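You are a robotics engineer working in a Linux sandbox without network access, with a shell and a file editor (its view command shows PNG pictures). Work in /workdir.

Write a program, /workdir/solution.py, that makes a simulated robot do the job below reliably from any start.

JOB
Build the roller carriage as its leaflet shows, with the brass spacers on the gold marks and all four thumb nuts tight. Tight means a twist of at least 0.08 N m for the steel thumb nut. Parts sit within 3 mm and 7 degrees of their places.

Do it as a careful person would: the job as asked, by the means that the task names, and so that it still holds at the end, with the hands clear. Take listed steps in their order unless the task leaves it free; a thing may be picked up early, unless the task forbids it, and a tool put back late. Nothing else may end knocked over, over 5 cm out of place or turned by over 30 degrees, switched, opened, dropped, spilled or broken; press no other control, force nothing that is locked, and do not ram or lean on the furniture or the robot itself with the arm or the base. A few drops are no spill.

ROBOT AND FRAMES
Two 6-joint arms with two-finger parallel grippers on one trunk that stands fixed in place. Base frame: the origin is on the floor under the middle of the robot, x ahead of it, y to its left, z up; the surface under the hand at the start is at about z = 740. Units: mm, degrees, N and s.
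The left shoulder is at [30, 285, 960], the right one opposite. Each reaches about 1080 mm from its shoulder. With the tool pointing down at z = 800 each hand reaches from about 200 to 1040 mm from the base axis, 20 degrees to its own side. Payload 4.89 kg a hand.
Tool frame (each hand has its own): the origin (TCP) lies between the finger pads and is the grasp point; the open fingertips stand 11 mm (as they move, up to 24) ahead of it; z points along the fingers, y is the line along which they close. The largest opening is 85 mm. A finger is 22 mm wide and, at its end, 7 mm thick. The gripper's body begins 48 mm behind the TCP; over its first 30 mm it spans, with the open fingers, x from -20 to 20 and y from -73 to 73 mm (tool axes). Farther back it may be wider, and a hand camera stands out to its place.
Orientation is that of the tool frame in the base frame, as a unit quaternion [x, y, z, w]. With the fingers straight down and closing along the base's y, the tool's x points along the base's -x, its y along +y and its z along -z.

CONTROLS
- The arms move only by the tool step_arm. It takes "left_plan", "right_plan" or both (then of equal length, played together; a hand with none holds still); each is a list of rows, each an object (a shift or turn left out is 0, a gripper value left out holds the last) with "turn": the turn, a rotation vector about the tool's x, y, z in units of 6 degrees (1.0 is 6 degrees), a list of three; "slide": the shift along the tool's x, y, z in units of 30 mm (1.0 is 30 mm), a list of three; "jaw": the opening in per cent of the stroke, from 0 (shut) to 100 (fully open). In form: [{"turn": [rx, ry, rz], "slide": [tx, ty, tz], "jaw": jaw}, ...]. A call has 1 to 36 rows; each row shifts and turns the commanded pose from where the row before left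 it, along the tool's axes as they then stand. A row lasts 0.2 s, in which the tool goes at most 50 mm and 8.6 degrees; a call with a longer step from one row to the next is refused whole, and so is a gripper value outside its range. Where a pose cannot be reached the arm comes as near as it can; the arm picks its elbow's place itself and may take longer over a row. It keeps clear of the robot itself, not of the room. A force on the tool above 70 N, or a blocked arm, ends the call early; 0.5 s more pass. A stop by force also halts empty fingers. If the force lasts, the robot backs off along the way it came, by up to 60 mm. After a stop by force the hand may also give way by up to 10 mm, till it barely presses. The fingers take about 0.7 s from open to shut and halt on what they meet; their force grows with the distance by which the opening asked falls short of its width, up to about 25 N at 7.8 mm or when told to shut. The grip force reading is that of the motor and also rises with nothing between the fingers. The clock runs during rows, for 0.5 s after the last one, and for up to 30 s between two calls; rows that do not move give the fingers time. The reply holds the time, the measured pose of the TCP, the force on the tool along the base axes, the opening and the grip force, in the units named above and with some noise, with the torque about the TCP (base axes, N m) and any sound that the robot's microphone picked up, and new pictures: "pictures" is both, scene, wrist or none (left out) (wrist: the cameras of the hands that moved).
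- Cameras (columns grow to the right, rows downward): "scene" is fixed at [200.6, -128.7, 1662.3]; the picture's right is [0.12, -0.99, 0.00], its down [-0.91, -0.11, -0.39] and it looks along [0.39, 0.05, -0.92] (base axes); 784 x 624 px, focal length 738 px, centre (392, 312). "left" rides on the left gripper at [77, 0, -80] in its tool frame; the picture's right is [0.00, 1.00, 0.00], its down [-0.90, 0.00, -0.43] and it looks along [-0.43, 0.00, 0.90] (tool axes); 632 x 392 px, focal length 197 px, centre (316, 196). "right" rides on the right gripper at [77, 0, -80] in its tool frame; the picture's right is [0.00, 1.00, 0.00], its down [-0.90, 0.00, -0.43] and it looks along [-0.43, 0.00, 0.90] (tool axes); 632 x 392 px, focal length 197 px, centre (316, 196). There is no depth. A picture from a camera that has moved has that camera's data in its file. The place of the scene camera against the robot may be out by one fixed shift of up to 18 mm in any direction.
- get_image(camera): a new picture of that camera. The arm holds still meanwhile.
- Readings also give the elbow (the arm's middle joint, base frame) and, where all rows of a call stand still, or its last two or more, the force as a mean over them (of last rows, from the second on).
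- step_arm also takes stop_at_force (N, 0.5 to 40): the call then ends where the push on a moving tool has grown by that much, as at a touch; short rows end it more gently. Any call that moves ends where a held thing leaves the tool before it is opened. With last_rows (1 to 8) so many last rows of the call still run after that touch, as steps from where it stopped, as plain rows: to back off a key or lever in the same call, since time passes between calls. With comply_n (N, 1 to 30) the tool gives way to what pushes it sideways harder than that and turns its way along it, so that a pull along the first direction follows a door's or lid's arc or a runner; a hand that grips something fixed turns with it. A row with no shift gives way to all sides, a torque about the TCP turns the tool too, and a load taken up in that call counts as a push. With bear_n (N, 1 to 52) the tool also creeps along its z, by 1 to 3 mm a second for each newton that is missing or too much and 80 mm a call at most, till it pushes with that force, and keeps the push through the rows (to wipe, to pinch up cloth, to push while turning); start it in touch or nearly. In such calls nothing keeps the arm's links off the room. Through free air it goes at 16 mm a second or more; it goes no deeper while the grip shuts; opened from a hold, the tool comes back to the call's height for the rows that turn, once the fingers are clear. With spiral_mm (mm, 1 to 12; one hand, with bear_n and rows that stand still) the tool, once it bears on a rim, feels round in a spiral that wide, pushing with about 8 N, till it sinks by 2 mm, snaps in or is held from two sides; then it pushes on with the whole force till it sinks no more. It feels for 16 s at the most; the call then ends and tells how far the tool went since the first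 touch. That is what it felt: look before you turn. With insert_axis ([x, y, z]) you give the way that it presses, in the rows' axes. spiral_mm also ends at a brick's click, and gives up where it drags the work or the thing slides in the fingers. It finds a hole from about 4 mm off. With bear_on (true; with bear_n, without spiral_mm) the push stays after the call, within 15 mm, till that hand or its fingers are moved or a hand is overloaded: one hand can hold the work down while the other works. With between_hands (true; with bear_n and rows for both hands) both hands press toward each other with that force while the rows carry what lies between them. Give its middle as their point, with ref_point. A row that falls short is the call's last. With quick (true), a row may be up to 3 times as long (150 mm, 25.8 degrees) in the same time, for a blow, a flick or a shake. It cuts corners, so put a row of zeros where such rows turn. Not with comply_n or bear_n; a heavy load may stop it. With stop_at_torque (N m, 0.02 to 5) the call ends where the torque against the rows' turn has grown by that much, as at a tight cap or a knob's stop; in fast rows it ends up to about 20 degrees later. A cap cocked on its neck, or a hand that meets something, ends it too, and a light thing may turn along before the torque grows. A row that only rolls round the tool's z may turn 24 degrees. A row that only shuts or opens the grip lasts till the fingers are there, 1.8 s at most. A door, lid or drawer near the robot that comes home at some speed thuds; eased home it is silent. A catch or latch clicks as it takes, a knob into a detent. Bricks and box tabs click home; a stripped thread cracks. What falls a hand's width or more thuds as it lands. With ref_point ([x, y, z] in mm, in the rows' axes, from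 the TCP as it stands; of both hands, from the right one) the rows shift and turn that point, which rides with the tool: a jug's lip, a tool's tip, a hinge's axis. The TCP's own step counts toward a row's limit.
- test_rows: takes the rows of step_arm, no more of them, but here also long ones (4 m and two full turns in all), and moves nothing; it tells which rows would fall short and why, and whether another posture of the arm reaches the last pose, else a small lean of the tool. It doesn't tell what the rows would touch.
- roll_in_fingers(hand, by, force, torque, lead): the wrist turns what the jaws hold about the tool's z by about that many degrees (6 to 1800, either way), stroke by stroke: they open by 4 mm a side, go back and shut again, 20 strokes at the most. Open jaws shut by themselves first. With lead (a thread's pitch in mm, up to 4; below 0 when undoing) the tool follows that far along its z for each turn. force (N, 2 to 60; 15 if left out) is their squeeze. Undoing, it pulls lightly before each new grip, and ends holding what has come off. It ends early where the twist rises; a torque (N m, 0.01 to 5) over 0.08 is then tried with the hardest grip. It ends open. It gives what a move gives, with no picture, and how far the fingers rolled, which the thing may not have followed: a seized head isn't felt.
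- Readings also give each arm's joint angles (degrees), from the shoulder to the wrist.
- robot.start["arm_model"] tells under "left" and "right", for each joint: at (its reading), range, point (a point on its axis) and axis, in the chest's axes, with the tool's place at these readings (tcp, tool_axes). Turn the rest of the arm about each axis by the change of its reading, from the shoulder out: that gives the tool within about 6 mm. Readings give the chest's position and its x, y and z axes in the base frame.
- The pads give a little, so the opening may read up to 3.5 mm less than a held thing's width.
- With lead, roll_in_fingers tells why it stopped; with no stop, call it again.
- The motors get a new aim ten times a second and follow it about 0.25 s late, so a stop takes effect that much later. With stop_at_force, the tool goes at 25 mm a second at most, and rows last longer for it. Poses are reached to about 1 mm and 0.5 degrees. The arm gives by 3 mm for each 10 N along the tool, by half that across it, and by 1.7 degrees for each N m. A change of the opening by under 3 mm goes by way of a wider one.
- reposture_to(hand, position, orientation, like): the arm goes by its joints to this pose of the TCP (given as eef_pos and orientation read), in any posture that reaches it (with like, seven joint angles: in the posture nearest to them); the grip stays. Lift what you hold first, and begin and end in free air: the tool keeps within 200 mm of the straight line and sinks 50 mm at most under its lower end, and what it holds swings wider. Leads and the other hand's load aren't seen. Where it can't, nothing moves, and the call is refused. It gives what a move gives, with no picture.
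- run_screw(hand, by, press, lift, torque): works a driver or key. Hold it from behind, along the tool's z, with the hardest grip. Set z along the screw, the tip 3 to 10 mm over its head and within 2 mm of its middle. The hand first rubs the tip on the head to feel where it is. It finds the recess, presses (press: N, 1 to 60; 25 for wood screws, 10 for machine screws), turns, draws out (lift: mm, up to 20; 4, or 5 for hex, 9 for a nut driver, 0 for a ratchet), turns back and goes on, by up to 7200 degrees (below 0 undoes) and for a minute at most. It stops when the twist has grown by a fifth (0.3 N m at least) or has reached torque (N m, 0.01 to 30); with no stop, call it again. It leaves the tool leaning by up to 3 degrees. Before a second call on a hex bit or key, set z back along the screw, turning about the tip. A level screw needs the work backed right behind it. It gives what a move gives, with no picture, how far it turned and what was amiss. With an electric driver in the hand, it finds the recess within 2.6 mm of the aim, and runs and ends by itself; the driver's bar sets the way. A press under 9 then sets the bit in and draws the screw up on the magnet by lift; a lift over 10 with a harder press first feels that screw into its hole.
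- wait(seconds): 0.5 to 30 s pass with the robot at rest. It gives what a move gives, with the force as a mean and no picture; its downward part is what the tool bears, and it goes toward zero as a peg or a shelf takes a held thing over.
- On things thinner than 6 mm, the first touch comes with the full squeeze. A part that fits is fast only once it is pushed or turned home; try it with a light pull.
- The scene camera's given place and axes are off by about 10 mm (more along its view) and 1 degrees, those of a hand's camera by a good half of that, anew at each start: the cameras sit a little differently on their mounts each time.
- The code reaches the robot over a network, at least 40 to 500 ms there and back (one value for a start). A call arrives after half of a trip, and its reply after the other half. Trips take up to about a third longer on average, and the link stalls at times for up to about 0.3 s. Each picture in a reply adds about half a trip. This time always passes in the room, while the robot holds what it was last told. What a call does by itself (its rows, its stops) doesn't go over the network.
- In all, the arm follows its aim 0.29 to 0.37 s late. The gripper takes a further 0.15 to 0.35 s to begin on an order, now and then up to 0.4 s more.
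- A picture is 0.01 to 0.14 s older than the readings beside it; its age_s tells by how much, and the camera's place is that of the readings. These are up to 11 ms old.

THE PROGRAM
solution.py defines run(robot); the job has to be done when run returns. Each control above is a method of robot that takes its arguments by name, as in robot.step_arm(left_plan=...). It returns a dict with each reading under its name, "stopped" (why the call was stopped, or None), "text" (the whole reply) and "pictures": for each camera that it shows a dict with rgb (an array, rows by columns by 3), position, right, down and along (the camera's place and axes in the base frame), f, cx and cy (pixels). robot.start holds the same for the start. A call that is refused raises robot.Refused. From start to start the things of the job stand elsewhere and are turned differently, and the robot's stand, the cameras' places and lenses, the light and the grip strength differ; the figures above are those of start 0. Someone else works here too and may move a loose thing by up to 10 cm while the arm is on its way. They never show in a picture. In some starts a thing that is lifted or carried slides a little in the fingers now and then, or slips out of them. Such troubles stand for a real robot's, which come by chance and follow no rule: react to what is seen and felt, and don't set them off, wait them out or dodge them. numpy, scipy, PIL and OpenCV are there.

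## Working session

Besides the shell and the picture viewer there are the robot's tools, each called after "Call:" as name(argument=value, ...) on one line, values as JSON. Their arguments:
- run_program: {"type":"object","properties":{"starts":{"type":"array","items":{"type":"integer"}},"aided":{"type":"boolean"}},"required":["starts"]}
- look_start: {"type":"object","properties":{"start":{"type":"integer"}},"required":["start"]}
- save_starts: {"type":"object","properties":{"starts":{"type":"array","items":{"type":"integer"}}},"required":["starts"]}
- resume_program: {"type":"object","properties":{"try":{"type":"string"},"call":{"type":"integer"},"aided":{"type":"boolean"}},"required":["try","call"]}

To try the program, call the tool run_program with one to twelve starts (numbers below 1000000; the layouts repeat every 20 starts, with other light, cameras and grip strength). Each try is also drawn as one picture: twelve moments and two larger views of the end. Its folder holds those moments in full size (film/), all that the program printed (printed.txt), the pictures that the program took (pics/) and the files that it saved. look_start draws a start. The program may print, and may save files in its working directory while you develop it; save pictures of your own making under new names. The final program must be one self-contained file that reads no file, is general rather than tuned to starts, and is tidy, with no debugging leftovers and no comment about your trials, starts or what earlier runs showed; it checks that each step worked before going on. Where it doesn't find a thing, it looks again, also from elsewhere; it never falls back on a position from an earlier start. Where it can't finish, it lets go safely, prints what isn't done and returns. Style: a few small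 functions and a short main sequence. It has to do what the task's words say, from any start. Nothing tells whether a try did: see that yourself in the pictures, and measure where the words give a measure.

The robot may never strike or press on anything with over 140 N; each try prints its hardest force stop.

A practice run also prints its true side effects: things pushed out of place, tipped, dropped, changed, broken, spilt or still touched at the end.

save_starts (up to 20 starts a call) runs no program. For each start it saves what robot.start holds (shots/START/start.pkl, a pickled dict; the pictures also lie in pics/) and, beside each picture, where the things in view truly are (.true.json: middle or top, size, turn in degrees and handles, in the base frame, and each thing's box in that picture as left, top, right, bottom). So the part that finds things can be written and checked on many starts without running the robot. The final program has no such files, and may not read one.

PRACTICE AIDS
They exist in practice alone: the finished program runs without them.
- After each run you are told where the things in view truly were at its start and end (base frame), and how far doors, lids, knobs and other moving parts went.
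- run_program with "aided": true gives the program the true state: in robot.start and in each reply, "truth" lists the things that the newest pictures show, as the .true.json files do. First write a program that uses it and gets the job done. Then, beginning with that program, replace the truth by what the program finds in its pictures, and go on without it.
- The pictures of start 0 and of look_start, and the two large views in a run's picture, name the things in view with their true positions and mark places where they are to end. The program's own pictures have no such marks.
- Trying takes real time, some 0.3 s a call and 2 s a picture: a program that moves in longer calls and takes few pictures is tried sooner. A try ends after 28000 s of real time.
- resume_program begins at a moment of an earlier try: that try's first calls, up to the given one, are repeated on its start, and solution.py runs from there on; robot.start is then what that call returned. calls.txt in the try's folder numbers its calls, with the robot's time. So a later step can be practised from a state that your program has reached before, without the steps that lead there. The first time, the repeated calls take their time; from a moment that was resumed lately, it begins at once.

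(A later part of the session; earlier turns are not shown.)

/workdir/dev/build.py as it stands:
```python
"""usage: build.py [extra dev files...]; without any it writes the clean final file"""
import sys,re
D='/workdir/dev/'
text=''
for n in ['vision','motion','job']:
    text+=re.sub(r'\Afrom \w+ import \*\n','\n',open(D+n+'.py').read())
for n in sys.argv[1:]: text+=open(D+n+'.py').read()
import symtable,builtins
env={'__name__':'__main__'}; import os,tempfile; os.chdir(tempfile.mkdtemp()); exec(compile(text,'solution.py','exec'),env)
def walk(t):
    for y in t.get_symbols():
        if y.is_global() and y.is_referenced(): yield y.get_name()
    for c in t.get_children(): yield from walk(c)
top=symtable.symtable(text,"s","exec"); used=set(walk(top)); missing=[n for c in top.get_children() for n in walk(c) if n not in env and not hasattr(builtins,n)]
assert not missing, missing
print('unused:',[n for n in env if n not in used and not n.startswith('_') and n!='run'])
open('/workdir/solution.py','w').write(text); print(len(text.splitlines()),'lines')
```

```bash
cd /workdir && sed -n 291,560p dev/job.py; cat dev/hooks.py dev/x_notight.py
```

```text
def free_spot(work, hand, part):
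    """A bare spot near the part, far from the bench's edges, where nothing is in the way of a leaning hand."""
    xy, room = work.spots(least_room=20, spacing=20)
    inland = (distance(xy[:, None], xy) < 150).sum(1) / 4
    yaws = [hand.homeward(spot) for spot in xy]
    plate = np.array([turned(work.plate.xy - spot, -yaw) for spot, yaw in zip(xy, yaws)])
    wrist = np.array([xy + along * heading(yaws) for along in (-120, 260)])
    cramped = (part.turns > 0) & ((abs(plate) < (240, 125)).all(1) | (work.past_leaflets(wrist) > -20).any(0))
    awkward = (work.past_leaflets(xy) > -60) | (abs(distance(xy, hand.base) - 630) > 200)
    merit = 3 * room.clip(0, part.kind.radius + 27) + inland - distance(xy, part.xy) / 10
    return xy[(merit - 60 * awkward - 300 * cramped).argmax()]


def tip_over(work, hand, part):
    """Give the part between the open fingers quarter turns: take it leaning one way, let it go leaning the other."""
    xy, yaw = hand.aim[:2], hand.aim[3]
    for _ in range(part.turns):
        hand.move(pose(xy + 5 * heading(yaw), work.bench_z + 14, yaw, 30))
        hand.lower_to(work.bench_z + 6.5, step=1.5)
        hand.grip(part.kind, anyhow=True)
        hand.shift(z=12, step=6)
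        hand.move(pose(xy, hand.aim[2], yaw, -60), swing=5)
        hand.lower_to(work.bench_z + 11, step=1.5)
        hand.release(FINGER_ROOM + 14)
        xy = xy - 3 * heading(yaw)


def set_right(work, hand, part):
    """Carry the part just gripped to a free spot and stand it up there."""
    spot = free_spot(work, hand, part)
    hand.rise_to(work.bench_z + TRAVEL)
    hand.travel(pose(spot, work.bench_z + 35, hand.homeward(spot), hand.aim[4]), step=30)
    hand.lower_to(work.bench_z + 2)
    hand.release()
    work.note_trail(part.kind, [spot])
    if part.kind is BAR:  # brush over it, in case it stands on edge
        hand.rise_to(work.bench_z + 15)
        hand.move(hand.aim + pose(25 * heading(hand.aim[3] + 90), 0, 0), step=4)
    else:
        tip_over(work, hand, part)
    hand.move(pose(hand.aim, work.bench_z + TRAVEL, hand.aim[3]))


def fetch(work, kind, stray):
    """Take up a part of that kind, the right way up, once the stray one (if any) is on the bench again."""
    for _ in range(6):
        part, stray = stray or work.locate(kind), None
        hand = work.hand_for(part.xy)
        hand.open_to(kind.width + FINGER_ROOM)
        try:
            part = (pick_stray if part.awry else pick)(work, hand, part)
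        except Trouble:
            work.misses.append(part.xy)
            raise
        work.misses.clear()
        if not (part.awry or part.turns):
            return hand.rise_to(hand.at[2] + TRAVEL)
        print(f"Putting a fallen {kind.name} right.")
        set_right(work, hand, part)
    raise Trouble(f"the {kind.name} doesn't stand up")


# ---------------------------------------------------------------- putting parts on

@dataclass
class Step:
    kind: Kind
    place: np.ndarray  # in the plate's axes
    seat: float        # height of the part's underside over the bench

    @property
    def viewpoint(self):
        """The place from above which it is looked at. Right over its own, a bar would hide the plate's rim."""
        return self.place * (0.7 if self.kind is BAR else 1)


LEAFLET = ([Step(ROUND, stud, 10) for stud in STUDS[:2]] + [Step(BRASS, stud, 10) for stud in STUDS[2:]]
           + [Step(ROLLER, stud, 22) for stud in STUDS] + [Step(BAR, stud * (1, 0), 34) for stud in STUDS[::2]]
           + [Step(NUT, stud, 49) for stud in STUDS])


def held_part(work, hand, view, kind):
    """Where the picture shows the part in the fingers."""
    top = hand.at[2] - hand.taken_at[2] + work.bench_z + kind.height
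    guesses = [(hand.at[:2], hand.at[3] + 90)] + [(seen.xy, seen.yaw) for seen in matches(view, kind, hand.at, 12, top)]
    part = max((fit(view, kind.edges, xy, yaw, top) for xy, yaw in guesses), key=lambda seen: seen.support)
    if not hand.holds(kind) or part.support < 0.3:
        raise Trouble(f"the {kind.name} has slipped")
    return part


def line_up(work, hand, step):
    """Bring the held part's hole, or a bar's two, just above the studs, with the part square to the plate."""
    view = work.check_plate(step.viewpoint)
    part = held_part(work, hand, view, step.kind)
    turn = wrapped(work.plate.yaw - part.yaw, step.kind.symmetry) if step.kind.symmetry else 0
    xy = work.on_plate(step.place) + turned(hand.at[:2] - part.xy, turn)
    hand.move(pose(xy, hand.taken_at[2] + STUD_TOP + 8, hand.at[3] + turn, hand.aim[4]), step=1.5, swing=2)


def slide_on(hand, step):
    """Lower the held part to its seat; false if it must be lined up anew. It is eased off a rim, then felt past it."""
    start, seat = hand.aim, hand.taken_at[2] + step.seat
    for attempt in range(7):
        if not (hand.lower_to(seat - 4.5, step=1.5) if step.kind is NUT else hand.lower_to(seat - 7, step=2.5)):
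            raise Trouble(f"the {step.kind.name} finds no seat")
        if hand.at[2] > hand.taken_at[2] + STUD_TOP + 1.5:  # it meets the stud early: it has slid down in the fingers
            hand.taken_at[2] = hand.at[2] - STUD_TOP
            break
        if attempt == 3 and hand.at[2] > seat + 5:
            hand.feel_in()
        if distance(hand.at, start) > 5:  # it has gone down beside the stud
            break
        if hand.at[2] <= seat + 5:
            return True
        hand.shift(z=1.5, step=0.6)
    if hand.shift(z=start[2] - hand.aim[2], step=2, stop_at_force=TOUCH):
        hand.lose(f"the {step.kind.name} is stuck on its stud")
    return False


def looks_seated(work, step):
    """Whether a picture shows the part in its place beyond doubt."""
    view = work.check_plate(step.viewpoint)
    xy = work.on_plate(step.place)
    seen = fit(view, step.kind.edges[-1:], xy, work.plate.yaw, work.bench_z + step.seat + step.kind.height)
    return seen.support > 0.45 and distance(seen.xy, xy) < 2.5


def feels_seated(work, step):
    """Whether the fingers find the part in its place."""
    hand = work.hand_for(work.on_plate(step.place))
    hand.open_to(step.kind.width + 10)
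    work.look_over(step.place)
    if step.kind.symmetry:
        hand.shift(yaw=wrapped(work.plate.yaw + 90 - hand.aim[3], step.kind.symmetry), swing=4)
    if hand.lower_to(work.bench_z + step.seat + 3, step=3):
        return False
    hand.open_to(0)
    seated = hand.holds(step.kind)
    hand.release(10)
    return seated


def put_on(work, step):
    """Put the held part in its place and make sure that it stays there."""
    for _ in range(3):
        line_up(work, work.hand, step)
        if slide_on(work.hand, step):
            break
    else:
        raise Trouble(f"the {step.kind.name} doesn't go on")
    work.hand.release(10)
    let_go(work)
    if not (looks_seated(work, step) or feels_seated(work, step)):
        work.hand.lost_along = [work.on_plate(step.place)]
        raise Trouble(f"the {step.kind.name} hasn't stayed in its place")


def mount(work, step):
    """Fetch a part and put it in its place. If one has just been lost, the plate is checked for it first."""
    lost_along, work.hand.lost_along, stray = work.hand.lost_along, None, None
    if lost_along is not None:
        work.note_trail(step.kind, lost_along)
        stray = work.stray_on_plate(step.kind)
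        if not stray and distance(lost_along[-1], work.on_plate(step.place)) < 40 and feels_seated(work, step):
            return
        let_go(work)
    fetch(work, step.kind, stray)
    put_on(work, step)


def let_go(work):
    """Lift the working hand off the work, after it has put what it still holds back where that was."""
    hand, back = work.hand, work.hand.taken_at
    hand.rise_to(work.bench_z + TRAVEL, step=12)
    if back is not None:
        hand.travel(pose(back, back[2] + 25, *back[3:]), step=30)
        hand.lower_to(back[2], step=3)
        hand.release()
        hand.rise_to(work.bench_z + TRAVEL)


# ---------------------------------------------------------------- tightening

STROKE = 300.0      # degrees that the wrist turns a nut in one grip
PITCH = 1.0
THREAD_TURNS = 6
TIGHT = 0.18        # N m


def regrip_nut(hand, xy, z, yaw, opening):
    hand.open_to(NUT.width + 9)
    if hand.aim[4:].any():
        hand.move(pose(xy, z, hand.aim[3]))
    hand.move(pose(xy, z, yaw), swing=23.5)
    hand.open_to(opening)


def tighten(work, step):
    """Run the nut down stroke by stroke, then turn it slowly with a hard grip till it resists."""
    hand = work.hand_for(work.on_plate(step.place))
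    hand.open_to(NUT.width + 9)
    work.check_plate(step.place)
    xy, z = work.on_plate(step.place), work.bench_z + step.seat - 1
    hand.move(pose(xy, work.bench_z + STUD_TOP + 8, hand.aim[3]), step=2)
    if hand.lower_to(z, step=3):
        raise Trouble("the fingers don't get around the thumb nut")
    run_down = 0
    for _ in range(14):
        regrip_nut(hand, xy, z, hand.facing(xy) + STROKE / 2, NUT.width - 4)
        start = hand.at[3]
        hand.shift(z=-PITCH * STROKE / 360, yaw=-STROKE, swing=23.5, stop_at_torque=0.09)
        run_down += start - hand.at[3]
        if run_down > 360 * THREAD_TURNS - 120:
            break
    resisted = 0
    for _ in range(8):
        regrip_nut(hand, xy, z, hand.facing(xy), 0)
        resisted += hand.shift(yaw=-105, swing=3, stop_at_torque=TIGHT) and hand.holds(NUT)
        if resisted == 2:
            break
    hand.open_to(NUT.width + 9)
    if resisted < 2:
        raise Trouble("the thumb nut doesn't get tight")


# ---------------------------------------------------------------- the job

def insist(action, work, step, tries):
    for _ in range(tries):
        try:
            let_go(work)
            return action(work, step)
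        except Trouble as trouble:
            print(f"Trying again: {trouble}.")
    raise Failure(f"{tries} tries with the {step.kind.name} were in vain")


def run(robot):
    work, steps = Workplace(robot), list(LEAFLET)
    try:
        for hand in reversed(work.hands):
            hand.rise_to(CLEAR_Z)
        work.hands[1].park()
        work.calibrate_camera()
        work.map_bench()
        while steps:
            insist(mount, work, steps[0], tries=12)
            work.mounted.append(steps[0])
            if steps[0].kind is NUT:
                insist(tighten, work, steps[0], tries=3)
            steps.pop(0)
    except (Trouble, Failure, robot.Refused) as reason:
        print(f"Stopped: {reason}. Not done: {', '.join(step.kind.name for step in steps)}.")
    with suppress(Trouble, robot.Refused):
        let_go(work)
    with suppress(Trouble, robot.Refused):
        work.hand.park()


# ================================================================ DEV HOOKS
import pickle as _pk, time as _time, traceback as _tb
np.set_printoptions(suppress=True, precision=2, linewidth=200)
KINDS = (ROUND, BRASS, ROLLER, BAR, NUT)
_LOG = open('log.txt', 'w', buffering=1); _VIEWS = []; _S = dict(call=0, t=0, truth=[], t0=_time.time(), depth=0, work=None)
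def _say(*a): print(f"[{_S['call']} {_S['t']:.0f}s rt{_time.time()-_S['t0']:.0f}]" + ' ' * _S['depth'], *a, file=_LOG)
def _short(x):
    if isinstance(x, Sighting): return f"<{x.kind.name + '*' * x.turns + '~' * x.awry if x.kind else ''} {x.xy} yaw {x.yaw:.1f} sup {x.support:.2f} gr {x.growth}{' on %d' % x.ground if x.awry else ''}>"
    if isinstance(x, Kind): return x.name
    if isinstance(x, Step): return f"{x.kind.name}@{x.place}"
    if isinstance(x, (Workplace, View, Edge)): return ''
    if isinstance(x, Hand): return x.side
    if isinstance(x, (list, tuple)): return '[' + ' '.join(_short(i) for i in x) + ']'
    if isinstance(x, float): return f'{x:.2f}'
    return str(x)
_SEEN = []
def _news(t):
    key = (t['name'], *np.round(np.array(t['centre']) / 5), t.get('tilt'))
    new = key not in _SEEN and t.get('tilt', 0) > 3; _SEEN.append(key)
    if new: _say('    NEW', t)
    return new
_send = Hand.send
_settle = Hand.settle
def _logged_settle(self):
    before = self.at - self.aim; _settle(self); _S['call'] += 1; _say('  . settle', before, self.at - self.aim)
Hand.settle = _logged_settle
_read = Hand.read
def _logged_read(self, r): _S['reply'] = r; _read(self, r)
Hand.read = _logged_read
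def _logged_send(self, rows, goal=None, **o):
    g = self.aim if goal is None else goal
    try: return _send(self, rows, goal, **o)
    finally:
        _log_send(self, rows, o)
        if not _S['reply']['stopped'] and np.linalg.norm((g - self.at)[:3]) > 6: _say('    ASTRAY', self.at - g)
def _log_send(self, rows, o):
    r = _S['reply']; _S['call'] += 1; _S['t'] = r['time_s']; h = self.side
    what = f"jaw{rows[0]['jaw']*.85:.0f}" if 'jaw' in rows[0] else f'{len(rows)}r'
    _say(f"  . {h[0]} {what} {({k: v for k, v in o.items() if k != 'insert_axis'}) or ''} at {self.at} F {r[h+'_wrist_force']} Mz {r[h+'_moment'][2]} w {self.opening} g {r[h+'_finger_force']} j7 {r[h+'_joint angles'][6]}", (r['stopped'] or '')[11:110], *[l[:140] for l in r['text'].split('\n') if not l.startswith(('left_', 'right_', 'chest', 'time', 'stopped', 'picture')) and 'joints allow' not in l and 'pics/' not in l])
    if r.get('truth') and ('pictures' in o or self.taken_at is not None):
        _S['truth'] = r['truth']
        _say('    T', [(t['name'].split()[-1][:5], t['centre'], t.get('yaw'), t.get('tilt')) for t in r['truth'] if 'plate' in t['name'] or (distance(t['centre'], self.at) < 25 or _news(t)) and 'box' not in t['name'] and 'leaf' not in t['name']])
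    if 'pictures' in o:
        p = r['pictures'][h]
        _VIEWS.append(dict(call=_S['call'], side=h, tcp=self.tcp, at=self.at, mount=self.mount, taken_at=self.taken_at, truth=r.get('truth'), bench_z=_S['work'].bench_z,
                           plate=_S['work'].plate and (_S['work'].plate.xy, _S['work'].plate.yaw), stack=[f.name for f in _tb.extract_stack() if not f.name.startswith('_')][-5:], step=_S.get('step'), mounted=len(_S['work'].mounted), parts=[(KINDS.index(p.kind), p.xy, p.yaw) for p in _S['work'].parts],
                           picture=dict(p, rgb=cv2.imencode('.png', np.asarray(p['rgb']))[1])))
    return r
Hand.send = _logged_send
def _wrap(owner, name, quiet=False):
    f = owner.get(name) if isinstance(owner, dict) else getattr(owner, name, None)
    if f is None: return
    def _g(*a, **k):
        for x in a:
            if isinstance(x, Step): _S['step'] = (x.kind.name, x.place, x.seat)
            if isinstance(x, Workplace): _S['work'] = x
        if not quiet: _say('>', name, _short(a))
        _S['depth'] += 1
        try: out = f(*a, **k)
        except Exception as e: _say('!', name, repr(e)); raise
        finally: _S['depth'] -= 1
        if out is not None: _say('<', name, _short(out), _short(a[0].plate) if name == 'check_plate' else '')
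        return out
    if isinstance(owner, dict): owner[name] = _g
    else: setattr(owner, name, _g)
for _n in 'mount pick line_up slide_on feels_seated tighten drag_free pick_stray set_right tip_over'.split(): _wrap(globals(), _n)
for _n in 'looks_seated held_part look_at calibrate find_plate grip_pose free_spot'.split(): _wrap(globals(), _n, True)
for _n in 'locate __init__'.split(): _wrap(Workplace, _n)
for _n in 'check_plate examine strays'.split(): _wrap(Workplace, _n, True)
_run = run
def run(robot):
    try: _run(robot)
    finally: _pk.dump(_VIEWS, open('views.pkl', 'wb')); print(f"calls {_S['call']} rt {_time.time()-_S['t0']:.0f}")
def tighten(work, step): pass
```

```bash
cd /workdir && python3 dev/build.py hooks x_notight
```

```text
unused: []
1253 lines
```

Call:
run_program(starts=[100,101,102,103,104,105,106,107,108,109,110,111], aided=true)

```text
start 100: the program ran to its end; ended at 676 s after 383 calls; force stops 0; side effects: none; picture: runs/036_start100/film.png
truly, at the start (base frame, mm): black carriage plate middle [487.0, 5.0, 770.0], turned 64.0 degrees; round spacer middle [577.0, -165.0, 746.0], turned -1.0 degrees; white guide roller middle [401.0, -81.0, 746.0], turned 119.0 degrees; round spacer middle [429.0, -122.0, 746.0], turned -29.0 degrees; white guide roller middle [493.0, 203.0, 746.0], turned 46.0 degrees; brass spacer middle [660.0, -130.0, 746.0], turned -65.0 degrees; white guide roller middle [448.0, -169.0, 746.0], turned -48.0 degrees; brass spacer middle [682.0, -76.0, 746.0], turned -21.0 degrees; white guide roller middle [731.0, -139.0, 746.0], turned 89.0 degrees; orange bridge bar middle [542.0, -99.0, 744.0], turned 141.0 degrees; orange bridge bar middle [633.0, -266.0, 744.0], turned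 -22.0 degrees; steel thumb nut middle [759.0, -48.0, 747.0], turned -65.0 degrees; steel thumb nut middle [609.0, 37.0, 747.0], turned -168.0 degrees; steel thumb nut middle [565.0, 74.0, 747.0], turned -83.0 degrees; steel thumb nut middle [512.0, -206.0, 747.0], turned -30.0 degrees; roller carriage leaflet middle [780.0, 191.0, 873.0], turned -41.0 degrees
truly, at the end (base frame, mm): black carriage plate middle [486.0, 8.0, 770.0], turned 64.0 degrees; round spacer middle [507.0, -40.0, 756.0], turned -58.0 degrees; white guide roller middle [537.0, 21.0, 768.0], turned 143.0 degrees; white guide roller middle [465.0, 56.0, 768.0], turned 49.0 degrees; brass spacer middle [537.0, 21.0, 756.0], turned -57.0 degrees; white guide roller middle [435.0, -5.0, 768.0], turned 77.0 degrees; brass spacer middle [465.0, 56.0, 756.0], turned 64.0 degrees; white guide roller middle [508.0, -40.0, 768.0], turned 43.0 degrees; orange bridge bar middle [501.0, 39.0, 778.0], turned 64.0 degrees; orange bridge bar middle [471.0, -22.0, 778.0], turned -116.0 degrees; steel thumb nut middle [465.0, 56.0, 796.0], turned -32.0 degrees; steel thumb nut middle [537.0, 21.0, 796.0], turned -144.0 degrees; steel thumb nut middle [435.0, -5.0, 796.0], turned 31.0 degrees; steel thumb nut middle [507.0, -40.0, 796.0], turned -85.0 degrees
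truly, parts that move: flat spares box right front ear turns from 90 (shut) to 0 (open) degrees: -0 at the start, -0 to -0 on the way, -0 at the end; flat spares box inner wall turns from 90 (shut) to 0 (open) degrees: 0 at the start, 0 to 0 on the way, 0 at the end; door lever turns from 0 (shut) to 40 (open) degrees: -0 at the start, -0 to -0 on the way, -0 at the end; flat spares box left front ear turns from 90 (shut) to 0 (open) degrees: -0 at the start, -0 to -0 on the way, -0 at the end
Trying again: the guide roller has slipped.
calls 383 rt 1560

start 101: the program ran to its end; ended at 591 s after 337 calls; force stops 0; side effects: none; picture: runs/036_start101/film.png
truly, at the start (base frame, mm): black carriage plate middle [610.0, 7.0, 770.0], turned -60.0 degrees; round spacer middle [520.0, -185.0, 746.0], turned -1.0 degrees; white guide roller middle [410.0, -164.0, 746.0], turned 90.0 degrees; round spacer middle [451.0, 83.0, 746.0], turned -25.0 degrees; white guide roller middle [310.0, -46.0, 746.0], turned 16.0 degrees; brass spacer middle [502.0, 57.0, 746.0], turned 93.0 degrees; white guide roller middle [579.0, -277.0, 746.0], turned -74.0 degrees; brass spacer middle [677.0, -105.0, 746.0], turned 164.0 degrees; white guide roller middle [518.0, -80.0, 746.0], turned -117.0 degrees; orange bridge bar middle [363.0, 35.0, 744.0], turned -133.0 degrees; orange bridge bar middle [728.0, -113.0, 744.0], turned 138.0 degrees; steel thumb nut middle [281.0, -1.0, 747.0], turned -110.0 degrees; steel thumb nut middle [532.0, 127.0, 747.0], turned 119.0 degrees; steel thumb nut middle [550.0, -144.0, 747.0], turned 121.0 degrees; steel thumb nut middle [788.0, -158.0, 747.0], turned 61.0 degrees; roller carriage leaflet middle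 [787.0, 177.0, 873.0], turned -29.0 degrees
truly, at the end (base frame, mm): black carriage plate middle [608.0, 7.0, 770.0], turned -59.0 degrees; round spacer middle [625.0, 56.0, 756.0], turned -2.0 degrees; white guide roller middle [591.0, -43.0, 768.0], turned 50.0 degrees; white guide roller middle [660.0, -2.0, 768.0], turned -23.0 degrees; white guide roller middle [557.0, 15.0, 768.0], turned 26.0 degrees; brass spacer middle [591.0, -43.0, 756.0], turned 60.0 degrees; white guide roller middle [626.0, 56.0, 768.0], turned -127.0 degrees; orange bridge bar middle [626.0, -23.0, 778.0], turned 120.0 degrees; orange bridge bar middle [591.0, 36.0, 778.0], turned 121.0 degrees; steel thumb nut middle [626.0, 56.0, 796.0], turned -138.0 degrees; steel thumb nut middle [660.0, -2.0, 796.0], turned 101.0 degrees; steel thumb nut middle [557.0, 16.0, 796.0], turned -149.0 degrees; steel thumb nut middle [591.0, -43.0, 796.0], turned -27.0 degrees
truly, parts that move: flat spares box inner wall turns from 90 (shut) to 0 (open) degrees: 0 at the start, 0 to 0 on the way, 0 at the end; door lever turns from 0 (shut) to 40 (open) degrees: -0 at the start, -0 to -0 on the way, -0 at the end; flat spares box left front ear turns from 90 (shut) to 0 (open) degrees: -0 at the start, -0 to -0 on the way, -0 at the end
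Trying again: the round spacer isn't as it was seen before.
calls 337 rt 1389

start 102: the program ran to its end; ended at 741 s after 371 calls; force stops 0; side effects: none; picture: runs/036_start102/film.png
truly, at the start (base frame, mm): black carriage plate middle [630.0, 73.0, 770.0], turned -142.0 degrees; round spacer middle [517.0, -57.0, 746.0], turned 43.0 degrees; white guide roller middle [721.0, 129.0, 746.0], turned 125.0 degrees; round spacer middle [494.0, 89.0, 746.0], turned -109.0 degrees; white guide roller middle [659.0, -120.0, 746.0], turned -84.0 degrees; brass spacer middle [711.0, -35.0, 746.0], turned 125.0 degrees; white guide roller middle [537.0, -106.0, 746.0], turned 54.0 degrees; brass spacer middle [752.0, -156.0, 746.0], turned 46.0 degrees; white guide roller middle [823.0, -76.0, 746.0], turned -39.0 degrees; orange bridge bar middle [558.0, 145.0, 744.0], turned 132.0 degrees; orange bridge bar middle [774.0, 34.0, 744.0], turned -180.0 degrees; steel thumb nut middle [494.0, 169.0, 747.0], turned -114.0 degrees; steel thumb nut middle [740.0, 205.0, 747.0], turned -17.0 degrees; steel thumb nut middle [538.0, -25.0, 747.0], turned -5.0 degrees; steel thumb nut middle [685.0, 167.0, 747.0], turned 66.0 degrees; flat spares box inner wall middle [826.0, -190.0, 741.0], turned to 0.0 degrees (shut 90.0, open 0.0)
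truly, at the end (base frame, mm): black carriage plate middle [629.0, 73.0, 770.0], turned -143.0 degrees; white guide roller middle [626.0, 21.0, 768.0], turned 32.0 degrees; white guide roller middle [632.0, 126.0, 768.0], turned -77.0 degrees; white guide roller middle [680.0, 62.0, 768.0], turned 61.0 degrees; white guide roller middle [578.0, 85.0, 768.0], turned 98.0 degrees; orange bridge bar middle [602.0, 53.0, 778.0], turned -143.0 degrees; orange bridge bar middle [657.0, 94.0, 778.0], turned -143.0 degrees; steel thumb nut middle [578.0, 85.0, 796.0], turned -37.0 degrees; steel thumb nut middle [626.0, 21.0, 796.0], turned -49.0 degrees; steel thumb nut middle [632.0, 126.0, 796.0], turned -8.0 degrees; steel thumb nut middle [680.0, 62.0, 796.0], turned 32.0 degrees
truly, parts that move: flat spares box inner wall turns from 90 (shut) to 0 (open) degrees: 0 at the start, 0 to 0 on the way, 0 at the end
calls 371 rt 1593

start 103: the program ran to its end; ended at 647 s after 364 calls; force stops 0; side effects: none; picture: runs/036_start103/film.png
truly, at the start (base frame, mm): black carriage plate middle [564.0, 65.0, 770.0], turned -53.0 degrees; round spacer middle [488.0, 304.0, 746.0], turned -146.0 degrees; white guide roller middle [310.0, 39.0, 746.0], turned 135.0 degrees; round spacer middle [490.0, -51.0, 746.0], turned 38.0 degrees; white guide roller middle [451.0, 130.0, 746.0], turned 142.0 degrees; brass spacer middle [642.0, 154.0, 746.0], turned -4.0 degrees; white guide roller middle [618.0, -106.0, 746.0], turned 110.0 degrees; brass spacer middle [635.0, -15.0, 746.0], turned -120.0 degrees; white guide roller middle [703.0, 85.0, 746.0], turned -101.0 degrees; orange bridge bar middle [426.0, -1.0, 744.0], turned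 -56.0 degrees; orange bridge bar middle [498.0, -141.0, 744.0], turned -60.0 degrees; steel thumb nut middle [348.0, 66.0, 747.0], turned -20.0 degrees; steel thumb nut middle [521.0, 231.0, 747.0], turned -110.0 degrees; steel thumb nut middle [674.0, -45.0, 747.0], turned -7.0 degrees; steel thumb nut middle [542.0, -198.0, 747.0], turned 168.0 degrees; roller carriage leaflet middle [763.0, 261.0, 873.0], turned -44.0 degrees
truly, at the end (base frame, mm): black carriage plate middle [563.0, 64.0, 770.0], turned -53.0 degrees; round spacer middle [511.0, 67.0, 756.0], turned -78.0 degrees; white guide roller middle [616.0, 62.0, 768.0], turned 113.0 degrees; round spacer middle [574.0, 116.0, 756.0], turned 35.0 degrees; white guide roller middle [511.0, 67.0, 768.0], turned -140.0 degrees; brass spacer middle [616.0, 62.0, 756.0], turned 7.0 degrees; white guide roller middle [552.0, 13.0, 768.0], turned 27.0 degrees; brass spacer middle [552.0, 13.0, 756.0], turned -173.0 degrees; white guide roller middle [574.0, 116.0, 768.0], turned -103.0 degrees; orange bridge bar middle [584.0, 38.0, 778.0], turned -53.0 degrees; orange bridge bar middle [543.0, 91.0, 778.0], turned -52.0 degrees; steel thumb nut middle [616.0, 62.0, 796.0], turned -41.0 degrees; steel thumb nut middle [552.0, 13.0, 796.0], turned 146.0 degrees; steel thumb nut middle [511.0, 67.0, 796.0], turned 88.0 degrees; steel thumb nut middle [574.0, 116.0, 796.0], turned -175.0 degrees
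truly, parts that move: flat spares box right front ear turns from 90 (shut) to 0 (open) degrees: -0 at the start, -0 to -0 on the way, -0 at the end; flat spares box inner wall turns from 90 (shut) to 0 (open) degrees: 0 at the start, 0 to 0 on the way, 0 at the end
calls 364 rt 1513

start 104: the program ran to its end; ended at 719 s after 359 calls; force stops 0; side effects: none; picture: runs/036_start104/film.png
truly, at the start (base frame, mm): black carriage plate middle [690.0, -38.0, 770.0], turned 146.0 degrees; round spacer middle [487.0, 61.0, 746.0], turned 60.0 degrees; white guide roller middle [535.0, -127.0, 746.0], turned -14.0 degrees; round spacer middle [720.0, -184.0, 746.0], turned -67.0 degrees; white guide roller middle [393.0, 39.0, 746.0], turned -92.0 degrees; brass spacer middle [666.0, -259.0, 746.0], turned -151.0 degrees; white guide roller middle [616.0, -213.0, 746.0], turned -140.0 degrees; brass spacer middle [428.0, -67.0, 746.0], turned 44.0 degrees; white guide roller middle [596.0, 66.0, 746.0], turned 68.0 degrees; orange bridge bar middle [478.0, 137.0, 744.0], turned 161.0 degrees; orange bridge bar middle [893.0, -117.0, 744.0], turned 134.0 degrees; steel thumb nut middle [468.0, -6.0, 747.0], turned 9.0 degrees; steel thumb nut middle [583.0, 240.0, 747.0], turned 110.0 degrees; steel thumb nut middle [625.0, 122.0, 747.0], turned -102.0 degrees; steel thumb nut middle [513.0, 21.0, 747.0], turned 13.0 degrees; roller carriage leaflet middle [833.0, 224.0, 873.0], turned -39.0 degrees
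truly, at the end (base frame, mm): black carriage plate middle [689.0, -37.0, 770.0], turned 146.0 degrees; round spacer middle [694.0, -89.0, 756.0], turned -14.0 degrees; white guide roller middle [684.0, 15.0, 768.0], turned 11.0 degrees; round spacer middle [740.0, -23.0, 756.0], turned -21.0 degrees; white guide roller middle [638.0, -51.0, 768.0], turned 4.0 degrees; brass spacer middle [683.0, 15.0, 756.0], turned -36.0 degrees; white guide roller middle [694.0, -89.0, 768.0], turned 166.0 degrees; brass spacer middle [638.0, -51.0, 756.0], turned 146.0 degrees; white guide roller middle [739.0, -23.0, 768.0], turned 85.0 degrees; orange bridge bar middle [661.0, -17.0, 778.0], turned 145.0 degrees; orange bridge bar middle [717.0, -56.0, 778.0], turned 146.0 degrees; steel thumb nut middle [683.0, 15.0, 796.0], turned 14.0 degrees; steel thumb nut middle [638.0, -51.0, 796.0], turned -154.0 degrees; steel thumb nut middle [694.0, -89.0, 796.0], turned -173.0 degrees; steel thumb nut middle [740.0, -23.0, 796.0], turned 18.0 degrees
truly, parts that move: flat spares box right front ear turns from 90 (shut) to 0 (open) degrees: -0 at the start, -0 to -0 on the way, -0 at the end; flat spares box inner wall turns from 90 (shut) to 0 (open) degrees: 0 at the start, 0 to 0 on the way, 0 at the end; flat spares box left front ear turns from 90 (shut) to 0 (open) degrees: -0 at the start, -0 to -0 on the way, -0 at the end
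Trying again: the brass spacer isn't as it was seen before.
calls 359 rt 1577

start 105: the program ran to its end; ended at 1024 s after 475 calls; force stops 0; side effects: none; picture: runs/036_start105/film.png
truly, at the start (base frame, mm): black carriage plate middle [755.0, -6.0, 770.0], turned 80.0 degrees; round spacer middle [478.0, 10.0, 746.0], turned 33.0 degrees; white guide roller middle [584.0, 86.0, 746.0], turned 78.0 degrees; round spacer middle [389.0, -16.0, 746.0], turned 25.0 degrees; white guide roller middle [487.0, 108.0, 746.0], turned -130.0 degrees; brass spacer middle [622.0, -242.0, 746.0], turned 84.0 degrees; white guide roller middle [556.0, -54.0, 746.0], turned -142.0 degrees; brass spacer middle [541.0, 30.0, 746.0], turned 108.0 degrees; white guide roller middle [676.0, -107.0, 746.0], turned 162.0 degrees; orange bridge bar middle [555.0, -141.0, 744.0], turned 27.0 degrees; orange bridge bar middle [723.0, -211.0, 744.0], turned -72.0 degrees; steel thumb nut middle [631.0, 207.0, 747.0], turned 93.0 degrees; steel thumb nut middle [615.0, 292.0, 747.0], turned 17.0 degrees; steel thumb nut middle [707.0, 122.0, 747.0], turned -74.0 degrees; steel thumb nut middle [911.0, -143.0, 747.0], turned -109.0 degrees; roller carriage leaflet middle [903.0, 189.0, 873.0], turned -50.0 degrees
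truly, at the end (base frame, mm): black carriage plate middle [753.0, -5.0, 770.0], turned 79.0 degrees; round spacer middle [786.0, -46.0, 756.0], turned -27.0 degrees; white guide roller middle [720.0, 36.0, 768.0], turned 127.0 degrees; white guide roller middle [708.0, -31.0, 768.0], turned 80.0 degrees; white guide roller middle [786.0, -46.0, 768.0], turned 177.0 degrees; white guide roller middle [799.0, 21.0, 768.0], turned 122.0 degrees; orange bridge bar middle [760.0, 29.0, 778.0], turned -101.0 degrees; orange bridge bar middle [747.0, -38.0, 778.0], turned -101.0 degrees; steel thumb nut middle [799.0, 21.0, 796.0], turned 32.0 degrees; steel thumb nut middle [720.0, 36.0, 796.0], turned 82.0 degrees; steel thumb nut middle [708.0, -31.0, 796.0], turned 146.0 degrees; steel thumb nut middle [786.0, -46.0, 796.0], turned -141.0 degrees
truly, parts that move: flat spares box inner wall turns from 90 (shut) to 0 (open) degrees: 0 at the start, 0 to 0 on the way, 0 at the end; flat spares box right front ear turns from 90 (shut) to 0 (open) degrees: -0 at the start, -0 to -0 on the way, -0 at the end; flat spares box left front ear turns from 90 (shut) to 0 (open) degrees: -0 at the start, -0 to -0 on the way, -0 at the end
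Trying again: the part has slipped out of the fingers.
Trying again: the thumb nut isn't as it was seen before.
Trying again: the part has slipped out of the fingers.
Putting a fallen thumb nut right.
Putting a fallen thumb nut right.
calls 475 rt 1824

start 106: the program ran to its end; ended at 687 s after 365 calls; force stops 0; side effects: none; picture: runs/036_start106/film.png
truly, at the start (base frame, mm): black carriage plate middle [632.0, -19.0, 770.0], turned -27.0 degrees; round spacer middle [362.0, 90.0, 746.0], turned 77.0 degrees; white guide roller middle [493.0, 43.0, 746.0], turned 106.0 degrees; round spacer middle [551.0, -94.0, 746.0], turned 20.0 degrees; white guide roller middle [473.0, 136.0, 746.0], turned 48.0 degrees; brass spacer middle [595.0, -228.0, 746.0], turned -98.0 degrees; white guide roller middle [645.0, -269.0, 746.0], turned 166.0 degrees; brass spacer middle [575.0, 91.0, 746.0], turned -40.0 degrees; white guide roller middle [700.0, -182.0, 746.0], turned 138.0 degrees; orange bridge bar middle [317.0, -46.0, 744.0], turned -126.0 degrees; orange bridge bar middle [489.0, -215.0, 744.0], turned -163.0 degrees; steel thumb nut middle [836.0, -117.0, 747.0], turned -118.0 degrees; steel thumb nut middle [387.0, -139.0, 747.0], turned -16.0 degrees; steel thumb nut middle [535.0, -172.0, 747.0], turned -35.0 degrees; steel thumb nut middle [489.0, -120.0, 747.0], turned 160.0 degrees; roller carriage leaflet middle [799.0, 166.0, 873.0], turned -45.0 degrees
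truly, at the end (base frame, mm): black carriage plate middle [630.0, -20.0, 770.0], turned -27.0 degrees; white guide roller middle [618.0, 32.0, 768.0], turned 119.0 degrees; round spacer middle [582.0, -40.0, 756.0], turned 142.0 degrees; white guide roller middle [582.0, -40.0, 768.0], turned 152.0 degrees; brass spacer middle [643.0, -71.0, 756.0], turned -87.0 degrees; white guide roller middle [679.0, 0.0, 768.0], turned -101.0 degrees; brass spacer middle [679.0, 0.0, 756.0], turned -27.0 degrees; white guide roller middle [643.0, -71.0, 768.0], turned 90.0 degrees; orange bridge bar middle [661.0, -35.0, 778.0], turned 153.0 degrees; orange bridge bar middle [600.0, -4.0, 778.0], turned 153.0 degrees; steel thumb nut middle [679.0, 1.0, 796.0], turned -72.0 degrees; steel thumb nut middle [643.0, -71.0, 796.0], turned -41.0 degrees; steel thumb nut middle [618.0, 31.0, 796.0], turned -3.0 degrees; steel thumb nut middle [582.0, -40.0, 796.0], turned -76.0 degrees
truly, parts that move: flat spares box right front ear turns from 90 (shut) to 0 (open) degrees: -0 at the start, -0 to -0 on the way, -0 at the end; flat spares box inner wall turns from 90 (shut) to 0 (open) degrees: 0 at the start, 0 to 0 on the way, 0 at the end; door lever turns from 0 (shut) to 40 (open) degrees: -0 at the start, -0 to -0 on the way, -0 at the end
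Trying again: the brass spacer isn't as it was seen before.
calls 365 rt 1610

start 107: the program ran to its end; ended at 604 s after 350 calls; force stops 0; side effects: none; picture: runs/036_start107/film.png
truly, at the start (base frame, mm): black carriage plate middle [628.0, 17.0, 770.0], turned -35.0 degrees; round spacer middle [582.0, 210.0, 746.0], turned 82.0 degrees; white guide roller middle [519.0, -80.0, 746.0], turned -76.0 degrees; round spacer middle [487.0, -119.0, 746.0], turned -146.0 degrees; white guide roller middle [377.0, -83.0, 746.0], turned -44.0 degrees; brass spacer middle [467.0, -59.0, 746.0], turned 129.0 degrees; white guide roller middle [532.0, -147.0, 746.0], turned -48.0 degrees; brass spacer middle [808.0, -194.0, 746.0], turned 19.0 degrees; white guide roller middle [742.0, -68.0, 746.0], turned -14.0 degrees; orange bridge bar middle [405.0, 18.0, 744.0], turned 98.0 degrees; orange bridge bar middle [700.0, -284.0, 744.0], turned -63.0 degrees; steel thumb nut middle [738.0, -150.0, 747.0], turned -113.0 degrees; steel thumb nut middle [537.0, 130.0, 747.0], turned -52.0 degrees; steel thumb nut middle [797.0, -20.0, 747.0], turned -124.0 degrees; steel thumb nut middle [677.0, 158.0, 747.0], turned 89.0 degrees; flat spares box inner wall middle [791.0, -296.0, 741.0], turned to 0.0 degrees (shut 90.0, open 0.0)
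truly, at the end (base frame, mm): black carriage plate middle [628.0, 16.0, 770.0], turned -35.0 degrees; round spacer middle [577.0, 3.0, 756.0], turned -166.0 degrees; white guide roller middle [679.0, 29.0, 768.0], turned -61.0 degrees; round spacer middle [623.0, 69.0, 756.0], turned -137.0 degrees; white guide roller middle [623.0, 68.0, 768.0], turned -40.0 degrees; brass spacer middle [633.0, -36.0, 756.0], turned 84.0 degrees; white guide roller middle [577.0, 3.0, 768.0], turned 67.0 degrees; brass spacer middle [679.0, 29.0, 756.0], turned 84.0 degrees; white guide roller middle [633.0, -36.0, 768.0], turned -79.0 degrees; orange bridge bar middle [600.0, 35.0, 778.0], turned 145.0 degrees; orange bridge bar middle [656.0, -3.0, 778.0], turned -35.0 degrees; steel thumb nut middle [577.0, 3.0, 796.0], turned 11.0 degrees; steel thumb nut middle [633.0, -36.0, 796.0], turned -138.0 degrees; steel thumb nut middle [623.0, 68.0, 796.0], turned -100.0 degrees; steel thumb nut middle [679.0, 29.0, 796.0], turned 99.0 degrees
truly, parts that move: flat spares box inner wall turns from 90 (shut) to 0 (open) degrees: 0 at the start, 0 to 0 on the way, 0 at the end
calls 350 rt 1480

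start 108: the program ran to its end; ended at 757 s after 393 calls; force stops 0; side effects: none; picture: runs/036_start108/film.png
truly, at the start (base frame, mm): black carriage plate middle [565.0, 145.0, 770.0], turned 43.0 degrees; round spacer middle [712.0, 123.0, 746.0], turned -40.0 degrees; white guide roller middle [396.0, 222.0, 746.0], turned 167.0 degrees; round spacer middle [700.0, 168.0, 746.0], turned 163.0 degrees; white guide roller middle [617.0, 306.0, 746.0], turned -28.0 degrees; brass spacer middle [526.0, 369.0, 746.0], turned 85.0 degrees; white guide roller middle [827.0, 129.0, 746.0], turned 106.0 degrees; brass spacer middle [582.0, 393.0, 746.0], turned -164.0 degrees; white guide roller middle [651.0, 259.0, 746.0], turned -35.0 degrees; orange bridge bar middle [390.0, 92.0, 744.0], turned 11.0 degrees; orange bridge bar middle [572.0, -3.0, 744.0], turned -54.0 degrees; steel thumb nut middle [702.0, 31.0, 747.0], turned -153.0 degrees; steel thumb nut middle [547.0, 293.0, 747.0], turned -127.0 degrees; steel thumb nut middle [458.0, 248.0, 747.0], turned 63.0 degrees; steel thumb nut middle [611.0, -114.0, 747.0], turned -13.0 degrees; flat spares box inner wall middle [756.0, -119.0, 741.0], turned to 0.0 degrees (shut 90.0, open 0.0)
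truly, at the end (base frame, mm): black carriage plate middle [564.0, 144.0, 770.0], turned 44.0 degrees; round spacer middle [567.0, 92.0, 756.0], turned -125.0 degrees; white guide roller middle [512.0, 150.0, 768.0], turned -121.0 degrees; white guide roller middle [616.0, 139.0, 768.0], turned -63.0 degrees; brass spacer middle [561.0, 197.0, 756.0], turned 163.0 degrees; white guide roller middle [561.0, 197.0, 768.0], turned 173.0 degrees; brass spacer middle [616.0, 139.0, 756.0], turned 104.0 degrees; white guide roller middle [567.0, 92.0, 768.0], turned -61.0 degrees; orange bridge bar middle [589.0, 168.0, 778.0], turned 44.0 degrees; orange bridge bar middle [540.0, 120.0, 778.0], turned 44.0 degrees; steel thumb nut middle [512.0, 150.0, 796.0], turned -60.0 degrees; steel thumb nut middle [567.0, 92.0, 796.0], turned 125.0 degrees; steel thumb nut middle [561.0, 197.0, 796.0], turned 47.0 degrees; steel thumb nut middle [616.0, 139.0, 796.0], turned 1.0 degrees
truly, parts that move: flat spares box inner wall turns from 90 (shut) to 0 (open) degrees: 0 at the start, 0 to 0 on the way, 0 at the end; flat spares box right front ear turns from 90 (shut) to 0 (open) degrees: -0 at the start, -0 to -0 on the way, -0 at the end
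calls 393 rt 1736

start 109: the program ran to its end; ended at 602 s after 345 calls; force stops 0; side effects: none; picture: runs/036_start109/film.png
truly, at the start (base frame, mm): black carriage plate middle [670.0, -39.0, 770.0], turned -8.0 degrees; round spacer middle [554.0, -83.0, 746.0], turned 68.0 degrees; white guide roller middle [430.0, -138.0, 746.0], turned 45.0 degrees; round spacer middle [517.0, -51.0, 746.0], turned 171.0 degrees; white guide roller middle [555.0, 42.0, 746.0], turned 163.0 degrees; brass spacer middle [582.0, -199.0, 746.0], turned -170.0 degrees; white guide roller middle [523.0, -183.0, 746.0], turned -161.0 degrees; brass spacer middle [593.0, -128.0, 746.0], turned 31.0 degrees; white guide roller middle [484.0, 64.0, 746.0], turned -44.0 degrees; orange bridge bar middle [513.0, 168.0, 744.0], turned -90.0 degrees; orange bridge bar middle [671.0, -268.0, 744.0], turned -15.0 degrees; steel thumb nut middle [588.0, 85.0, 747.0], turned 113.0 degrees; steel thumb nut middle [429.0, 118.0, 747.0], turned 6.0 degrees; steel thumb nut middle [834.0, -66.0, 747.0], turned 121.0 degrees; steel thumb nut middle [693.0, -178.0, 747.0], turned 64.0 degrees; roller carriage leaflet middle [819.0, 236.0, 873.0], turned -32.0 degrees
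truly, at the end (base frame, mm): black carriage plate middle [670.0, -39.0, 770.0], turned -8.0 degrees; round spacer middle [641.0, 5.0, 756.0], turned 122.0 degrees; white guide roller middle [708.0, -3.0, 768.0], turned -3.0 degrees; round spacer middle [631.0, -74.0, 756.0], turned 35.0 degrees; white guide roller middle [631.0, -74.0, 768.0], turned 25.0 degrees; brass spacer middle [708.0, -4.0, 756.0], turned 172.0 degrees; white guide roller middle [698.0, -83.0, 768.0], turned 171.0 degrees; brass spacer middle [698.0, -83.0, 756.0], turned 52.0 degrees; white guide roller middle [642.0, 5.0, 768.0], turned -11.0 degrees; orange bridge bar middle [704.0, -44.0, 778.0], turned -8.0 degrees; orange bridge bar middle [636.0, -35.0, 778.0], turned -8.0 degrees; steel thumb nut middle [641.0, 5.0, 796.0], turned 155.0 degrees; steel thumb nut middle [631.0, -74.0, 796.0], turned -151.0 degrees; steel thumb nut middle [709.0, -4.0, 796.0], turned 94.0 degrees; steel thumb nut middle [698.0, -83.0, 796.0], turned 37.0 degrees
truly, parts that move: flat spares box inner wall turns from 90 (shut) to 0 (open) degrees: 0 at the start, 0 to 0 on the way, 0 at the end
calls 345 rt 1414

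start 110: the program ran to its end; ended at 670 s after 379 calls; force stops 0; side effects: none; picture: runs/036_start110/film.png
truly, at the start (base frame, mm): black carriage plate middle [586.0, 6.0, 770.0], turned 158.0 degrees; round spacer middle [611.0, 167.0, 746.0], turned -152.0 degrees; white guide roller middle [388.0, -19.0, 746.0], turned 97.0 degrees; round spacer middle [687.0, 118.0, 746.0], turned -108.0 degrees; white guide roller middle [540.0, 150.0, 746.0], turned -2.0 degrees; brass spacer middle [797.0, -67.0, 746.0], turned -54.0 degrees; white guide roller middle [704.0, -36.0, 746.0], turned 31.0 degrees; brass spacer middle [270.0, 59.0, 746.0], turned -70.0 degrees; white guide roller middle [735.0, 34.0, 746.0], turned -143.0 degrees; orange bridge bar middle [446.0, 96.0, 744.0], turned 165.0 degrees; orange bridge bar middle [485.0, -122.0, 744.0], turned -138.0 degrees; steel thumb nut middle [566.0, 212.0, 747.0], turned -53.0 degrees; steel thumb nut middle [492.0, 254.0, 747.0], turned -66.0 degrees; steel thumb nut middle [664.0, -66.0, 747.0], turned -66.0 degrees; steel thumb nut middle [403.0, 141.0, 747.0], turned 134.0 degrees; roller carriage leaflet middle [747.0, 310.0, 873.0], turned -53.0 degrees
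truly, at the end (base frame, mm): black carriage plate middle [586.0, 6.0, 770.0], turned 158.0 degrees; round spacer middle [602.0, -44.0, 756.0], turned 136.0 degrees; white guide roller middle [540.0, -18.0, 768.0], turned -155.0 degrees; round spacer middle [633.0, 30.0, 756.0], turned -80.0 degrees; white guide roller middle [570.0, 56.0, 768.0], turned 15.0 degrees; brass spacer middle [570.0, 56.0, 756.0], turned -22.0 degrees; white guide roller middle [602.0, -44.0, 768.0], turned -31.0 degrees; white guide roller middle [633.0, 30.0, 768.0], turned -105.0 degrees; orange bridge bar middle [555.0, 18.0, 778.0], turned 158.0 degrees; orange bridge bar middle [618.0, -7.0, 778.0], turned -22.0 degrees; steel thumb nut middle [633.0, 30.0, 796.0], turned -36.0 degrees; steel thumb nut middle [602.0, -44.0, 796.0], turned -149.0 degrees; steel thumb nut middle [570.0, 56.0, 796.0], turned -18.0 degrees; steel thumb nut middle [539.0, -18.0, 796.0], turned -128.0 degrees
truly, parts that move: flat spares box inner wall turns from 90 (shut) to 0 (open) degrees: 0 at the start, 0 to 0 on the way, 0 at the end; flat spares box right front ear turns from 90 (shut) to 0 (open) degrees: -0 at the start, -0 to -0 on the way, -0 at the end; flat spares box left front ear turns from 90 (shut) to 0 (open) degrees: -0 at the start, -0 to -0 on the way, -0 at the end
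calls 379 rt 1505

start 111: the program ran to its end; ended at 767 s after 381 calls; force stops 0; side effects: none; picture: runs/036_start111/film.png
truly, at the start (base frame, mm): black carriage plate middle [662.0, 15.0, 770.0], turned -46.0 degrees; round spacer middle [619.0, 184.0, 746.0], turned 23.0 degrees; white guide roller middle [472.0, -87.0, 746.0], turned -109.0 degrees; round spacer middle [530.0, 62.0, 746.0], turned 24.0 degrees; white guide roller middle [538.0, -57.0, 746.0], turned 21.0 degrees; brass spacer middle [936.0, -58.0, 746.0], turned 12.0 degrees; white guide roller middle [782.0, 83.0, 746.0], turned 75.0 degrees; brass spacer middle [628.0, -98.0, 746.0], turned 31.0 degrees; white guide roller middle [730.0, -111.0, 746.0], turned -82.0 degrees; orange bridge bar middle [455.0, 10.0, 744.0], turned 93.0 degrees; orange bridge bar middle [813.0, -176.0, 744.0], turned -53.0 degrees; steel thumb nut middle [736.0, -46.0, 747.0], turned -130.0 degrees; steel thumb nut middle [631.0, 129.0, 747.0], turned 85.0 degrees; steel thumb nut middle [746.0, 115.0, 747.0], turned 124.0 degrees; steel thumb nut middle [589.0, -143.0, 747.0], turned -101.0 degrees; flat spares box inner wall middle [826.0, -261.0, 741.0], turned to 0.0 degrees (shut 90.0, open 0.0)
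truly, at the end (base frame, mm): black carriage plate middle [662.0, 14.0, 770.0], turned -46.0 degrees; round spacer middle [668.0, 67.0, 756.0], turned 17.0 degrees; white guide roller middle [714.0, 17.0, 768.0], turned -65.0 degrees; round spacer middle [610.0, 11.0, 756.0], turned 108.0 degrees; white guide roller middle [657.0, -38.0, 768.0], turned -65.0 degrees; brass spacer middle [715.0, 17.0, 756.0], turned 74.0 degrees; white guide roller middle [667.0, 66.0, 768.0], turned 88.0 degrees; brass spacer middle [656.0, -38.0, 756.0], turned 12.0 degrees; white guide roller middle [610.0, 11.0, 768.0], turned 31.0 degrees; orange bridge bar middle [638.0, 39.0, 778.0], turned 134.0 degrees; orange bridge bar middle [685.0, -11.0, 778.0], turned -47.0 degrees; steel thumb nut middle [714.0, 17.0, 796.0], turned -77.0 degrees; steel thumb nut middle [668.0, 66.0, 796.0], turned 89.0 degrees; steel thumb nut middle [610.0, 11.0, 796.0], turned -143.0 degrees; steel thumb nut middle [657.0, -38.0, 796.0], turned -178.0 degrees
truly, parts that move: flat spares box inner wall turns from 90 (shut) to 0 (open) degrees: 0 at the start, 0 to 0 on the way, 0 at the end
Trying again: the bridge bar had to be drawn clear.
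Trying again: the bridge bar isn't as it was seen before.
calls 381 rt 1667
```

```bash
cd /workdir && cat dev/lg.sh; grep -n "! " runs/036_start100/log.txt | head; grep -n "! " runs/036_start111/log.txt | head
```

```text
#!/bin/bash
# lg.sh run from to : compact log between calls
awk -v a=$2 -v b=$3 '{n=substr($1,2)+0} n>=a&&n<=b' runs/$1/log.txt | sed "s/; the commanded.*//; s/the force on the tool changed by as much as was asked/FORCE/; s/(right hand)://; s/(left hand)://; s/{'pictures': 'wrist'}/PIC/; s/'stop_at_//; s/\.0\([],]\)/\1/g; s/  */ /g; s/('plate[^)]*), //" | cut -c1-${4:-190}
278:[142 276s rt597]    ! held_part Trouble('the guide roller has slipped')
279:[142 276s rt597]   ! line_up Trouble('the guide roller has slipped')
280:[142 276s rt597]  ! mount Trouble('the guide roller has slipped')
510:[260 546s rt1145]    ! drag_free Trouble('the bridge bar had to be drawn clear')
511:[260 546s rt1145]   ! pick Trouble('the bridge bar had to be drawn clear')
512:[260 546s rt1145]  ! mount Trouble('the bridge bar had to be drawn clear')
522:[264 552s rt1158]    ! look_at Trouble("the bridge bar isn't as it was seen before")
523:[264 552s rt1158]   ! pick Trouble("the bridge bar isn't as it was seen before")
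524:[264 552s rt1158]  ! mount Trouble("the bridge bar isn't as it was seen before")
```

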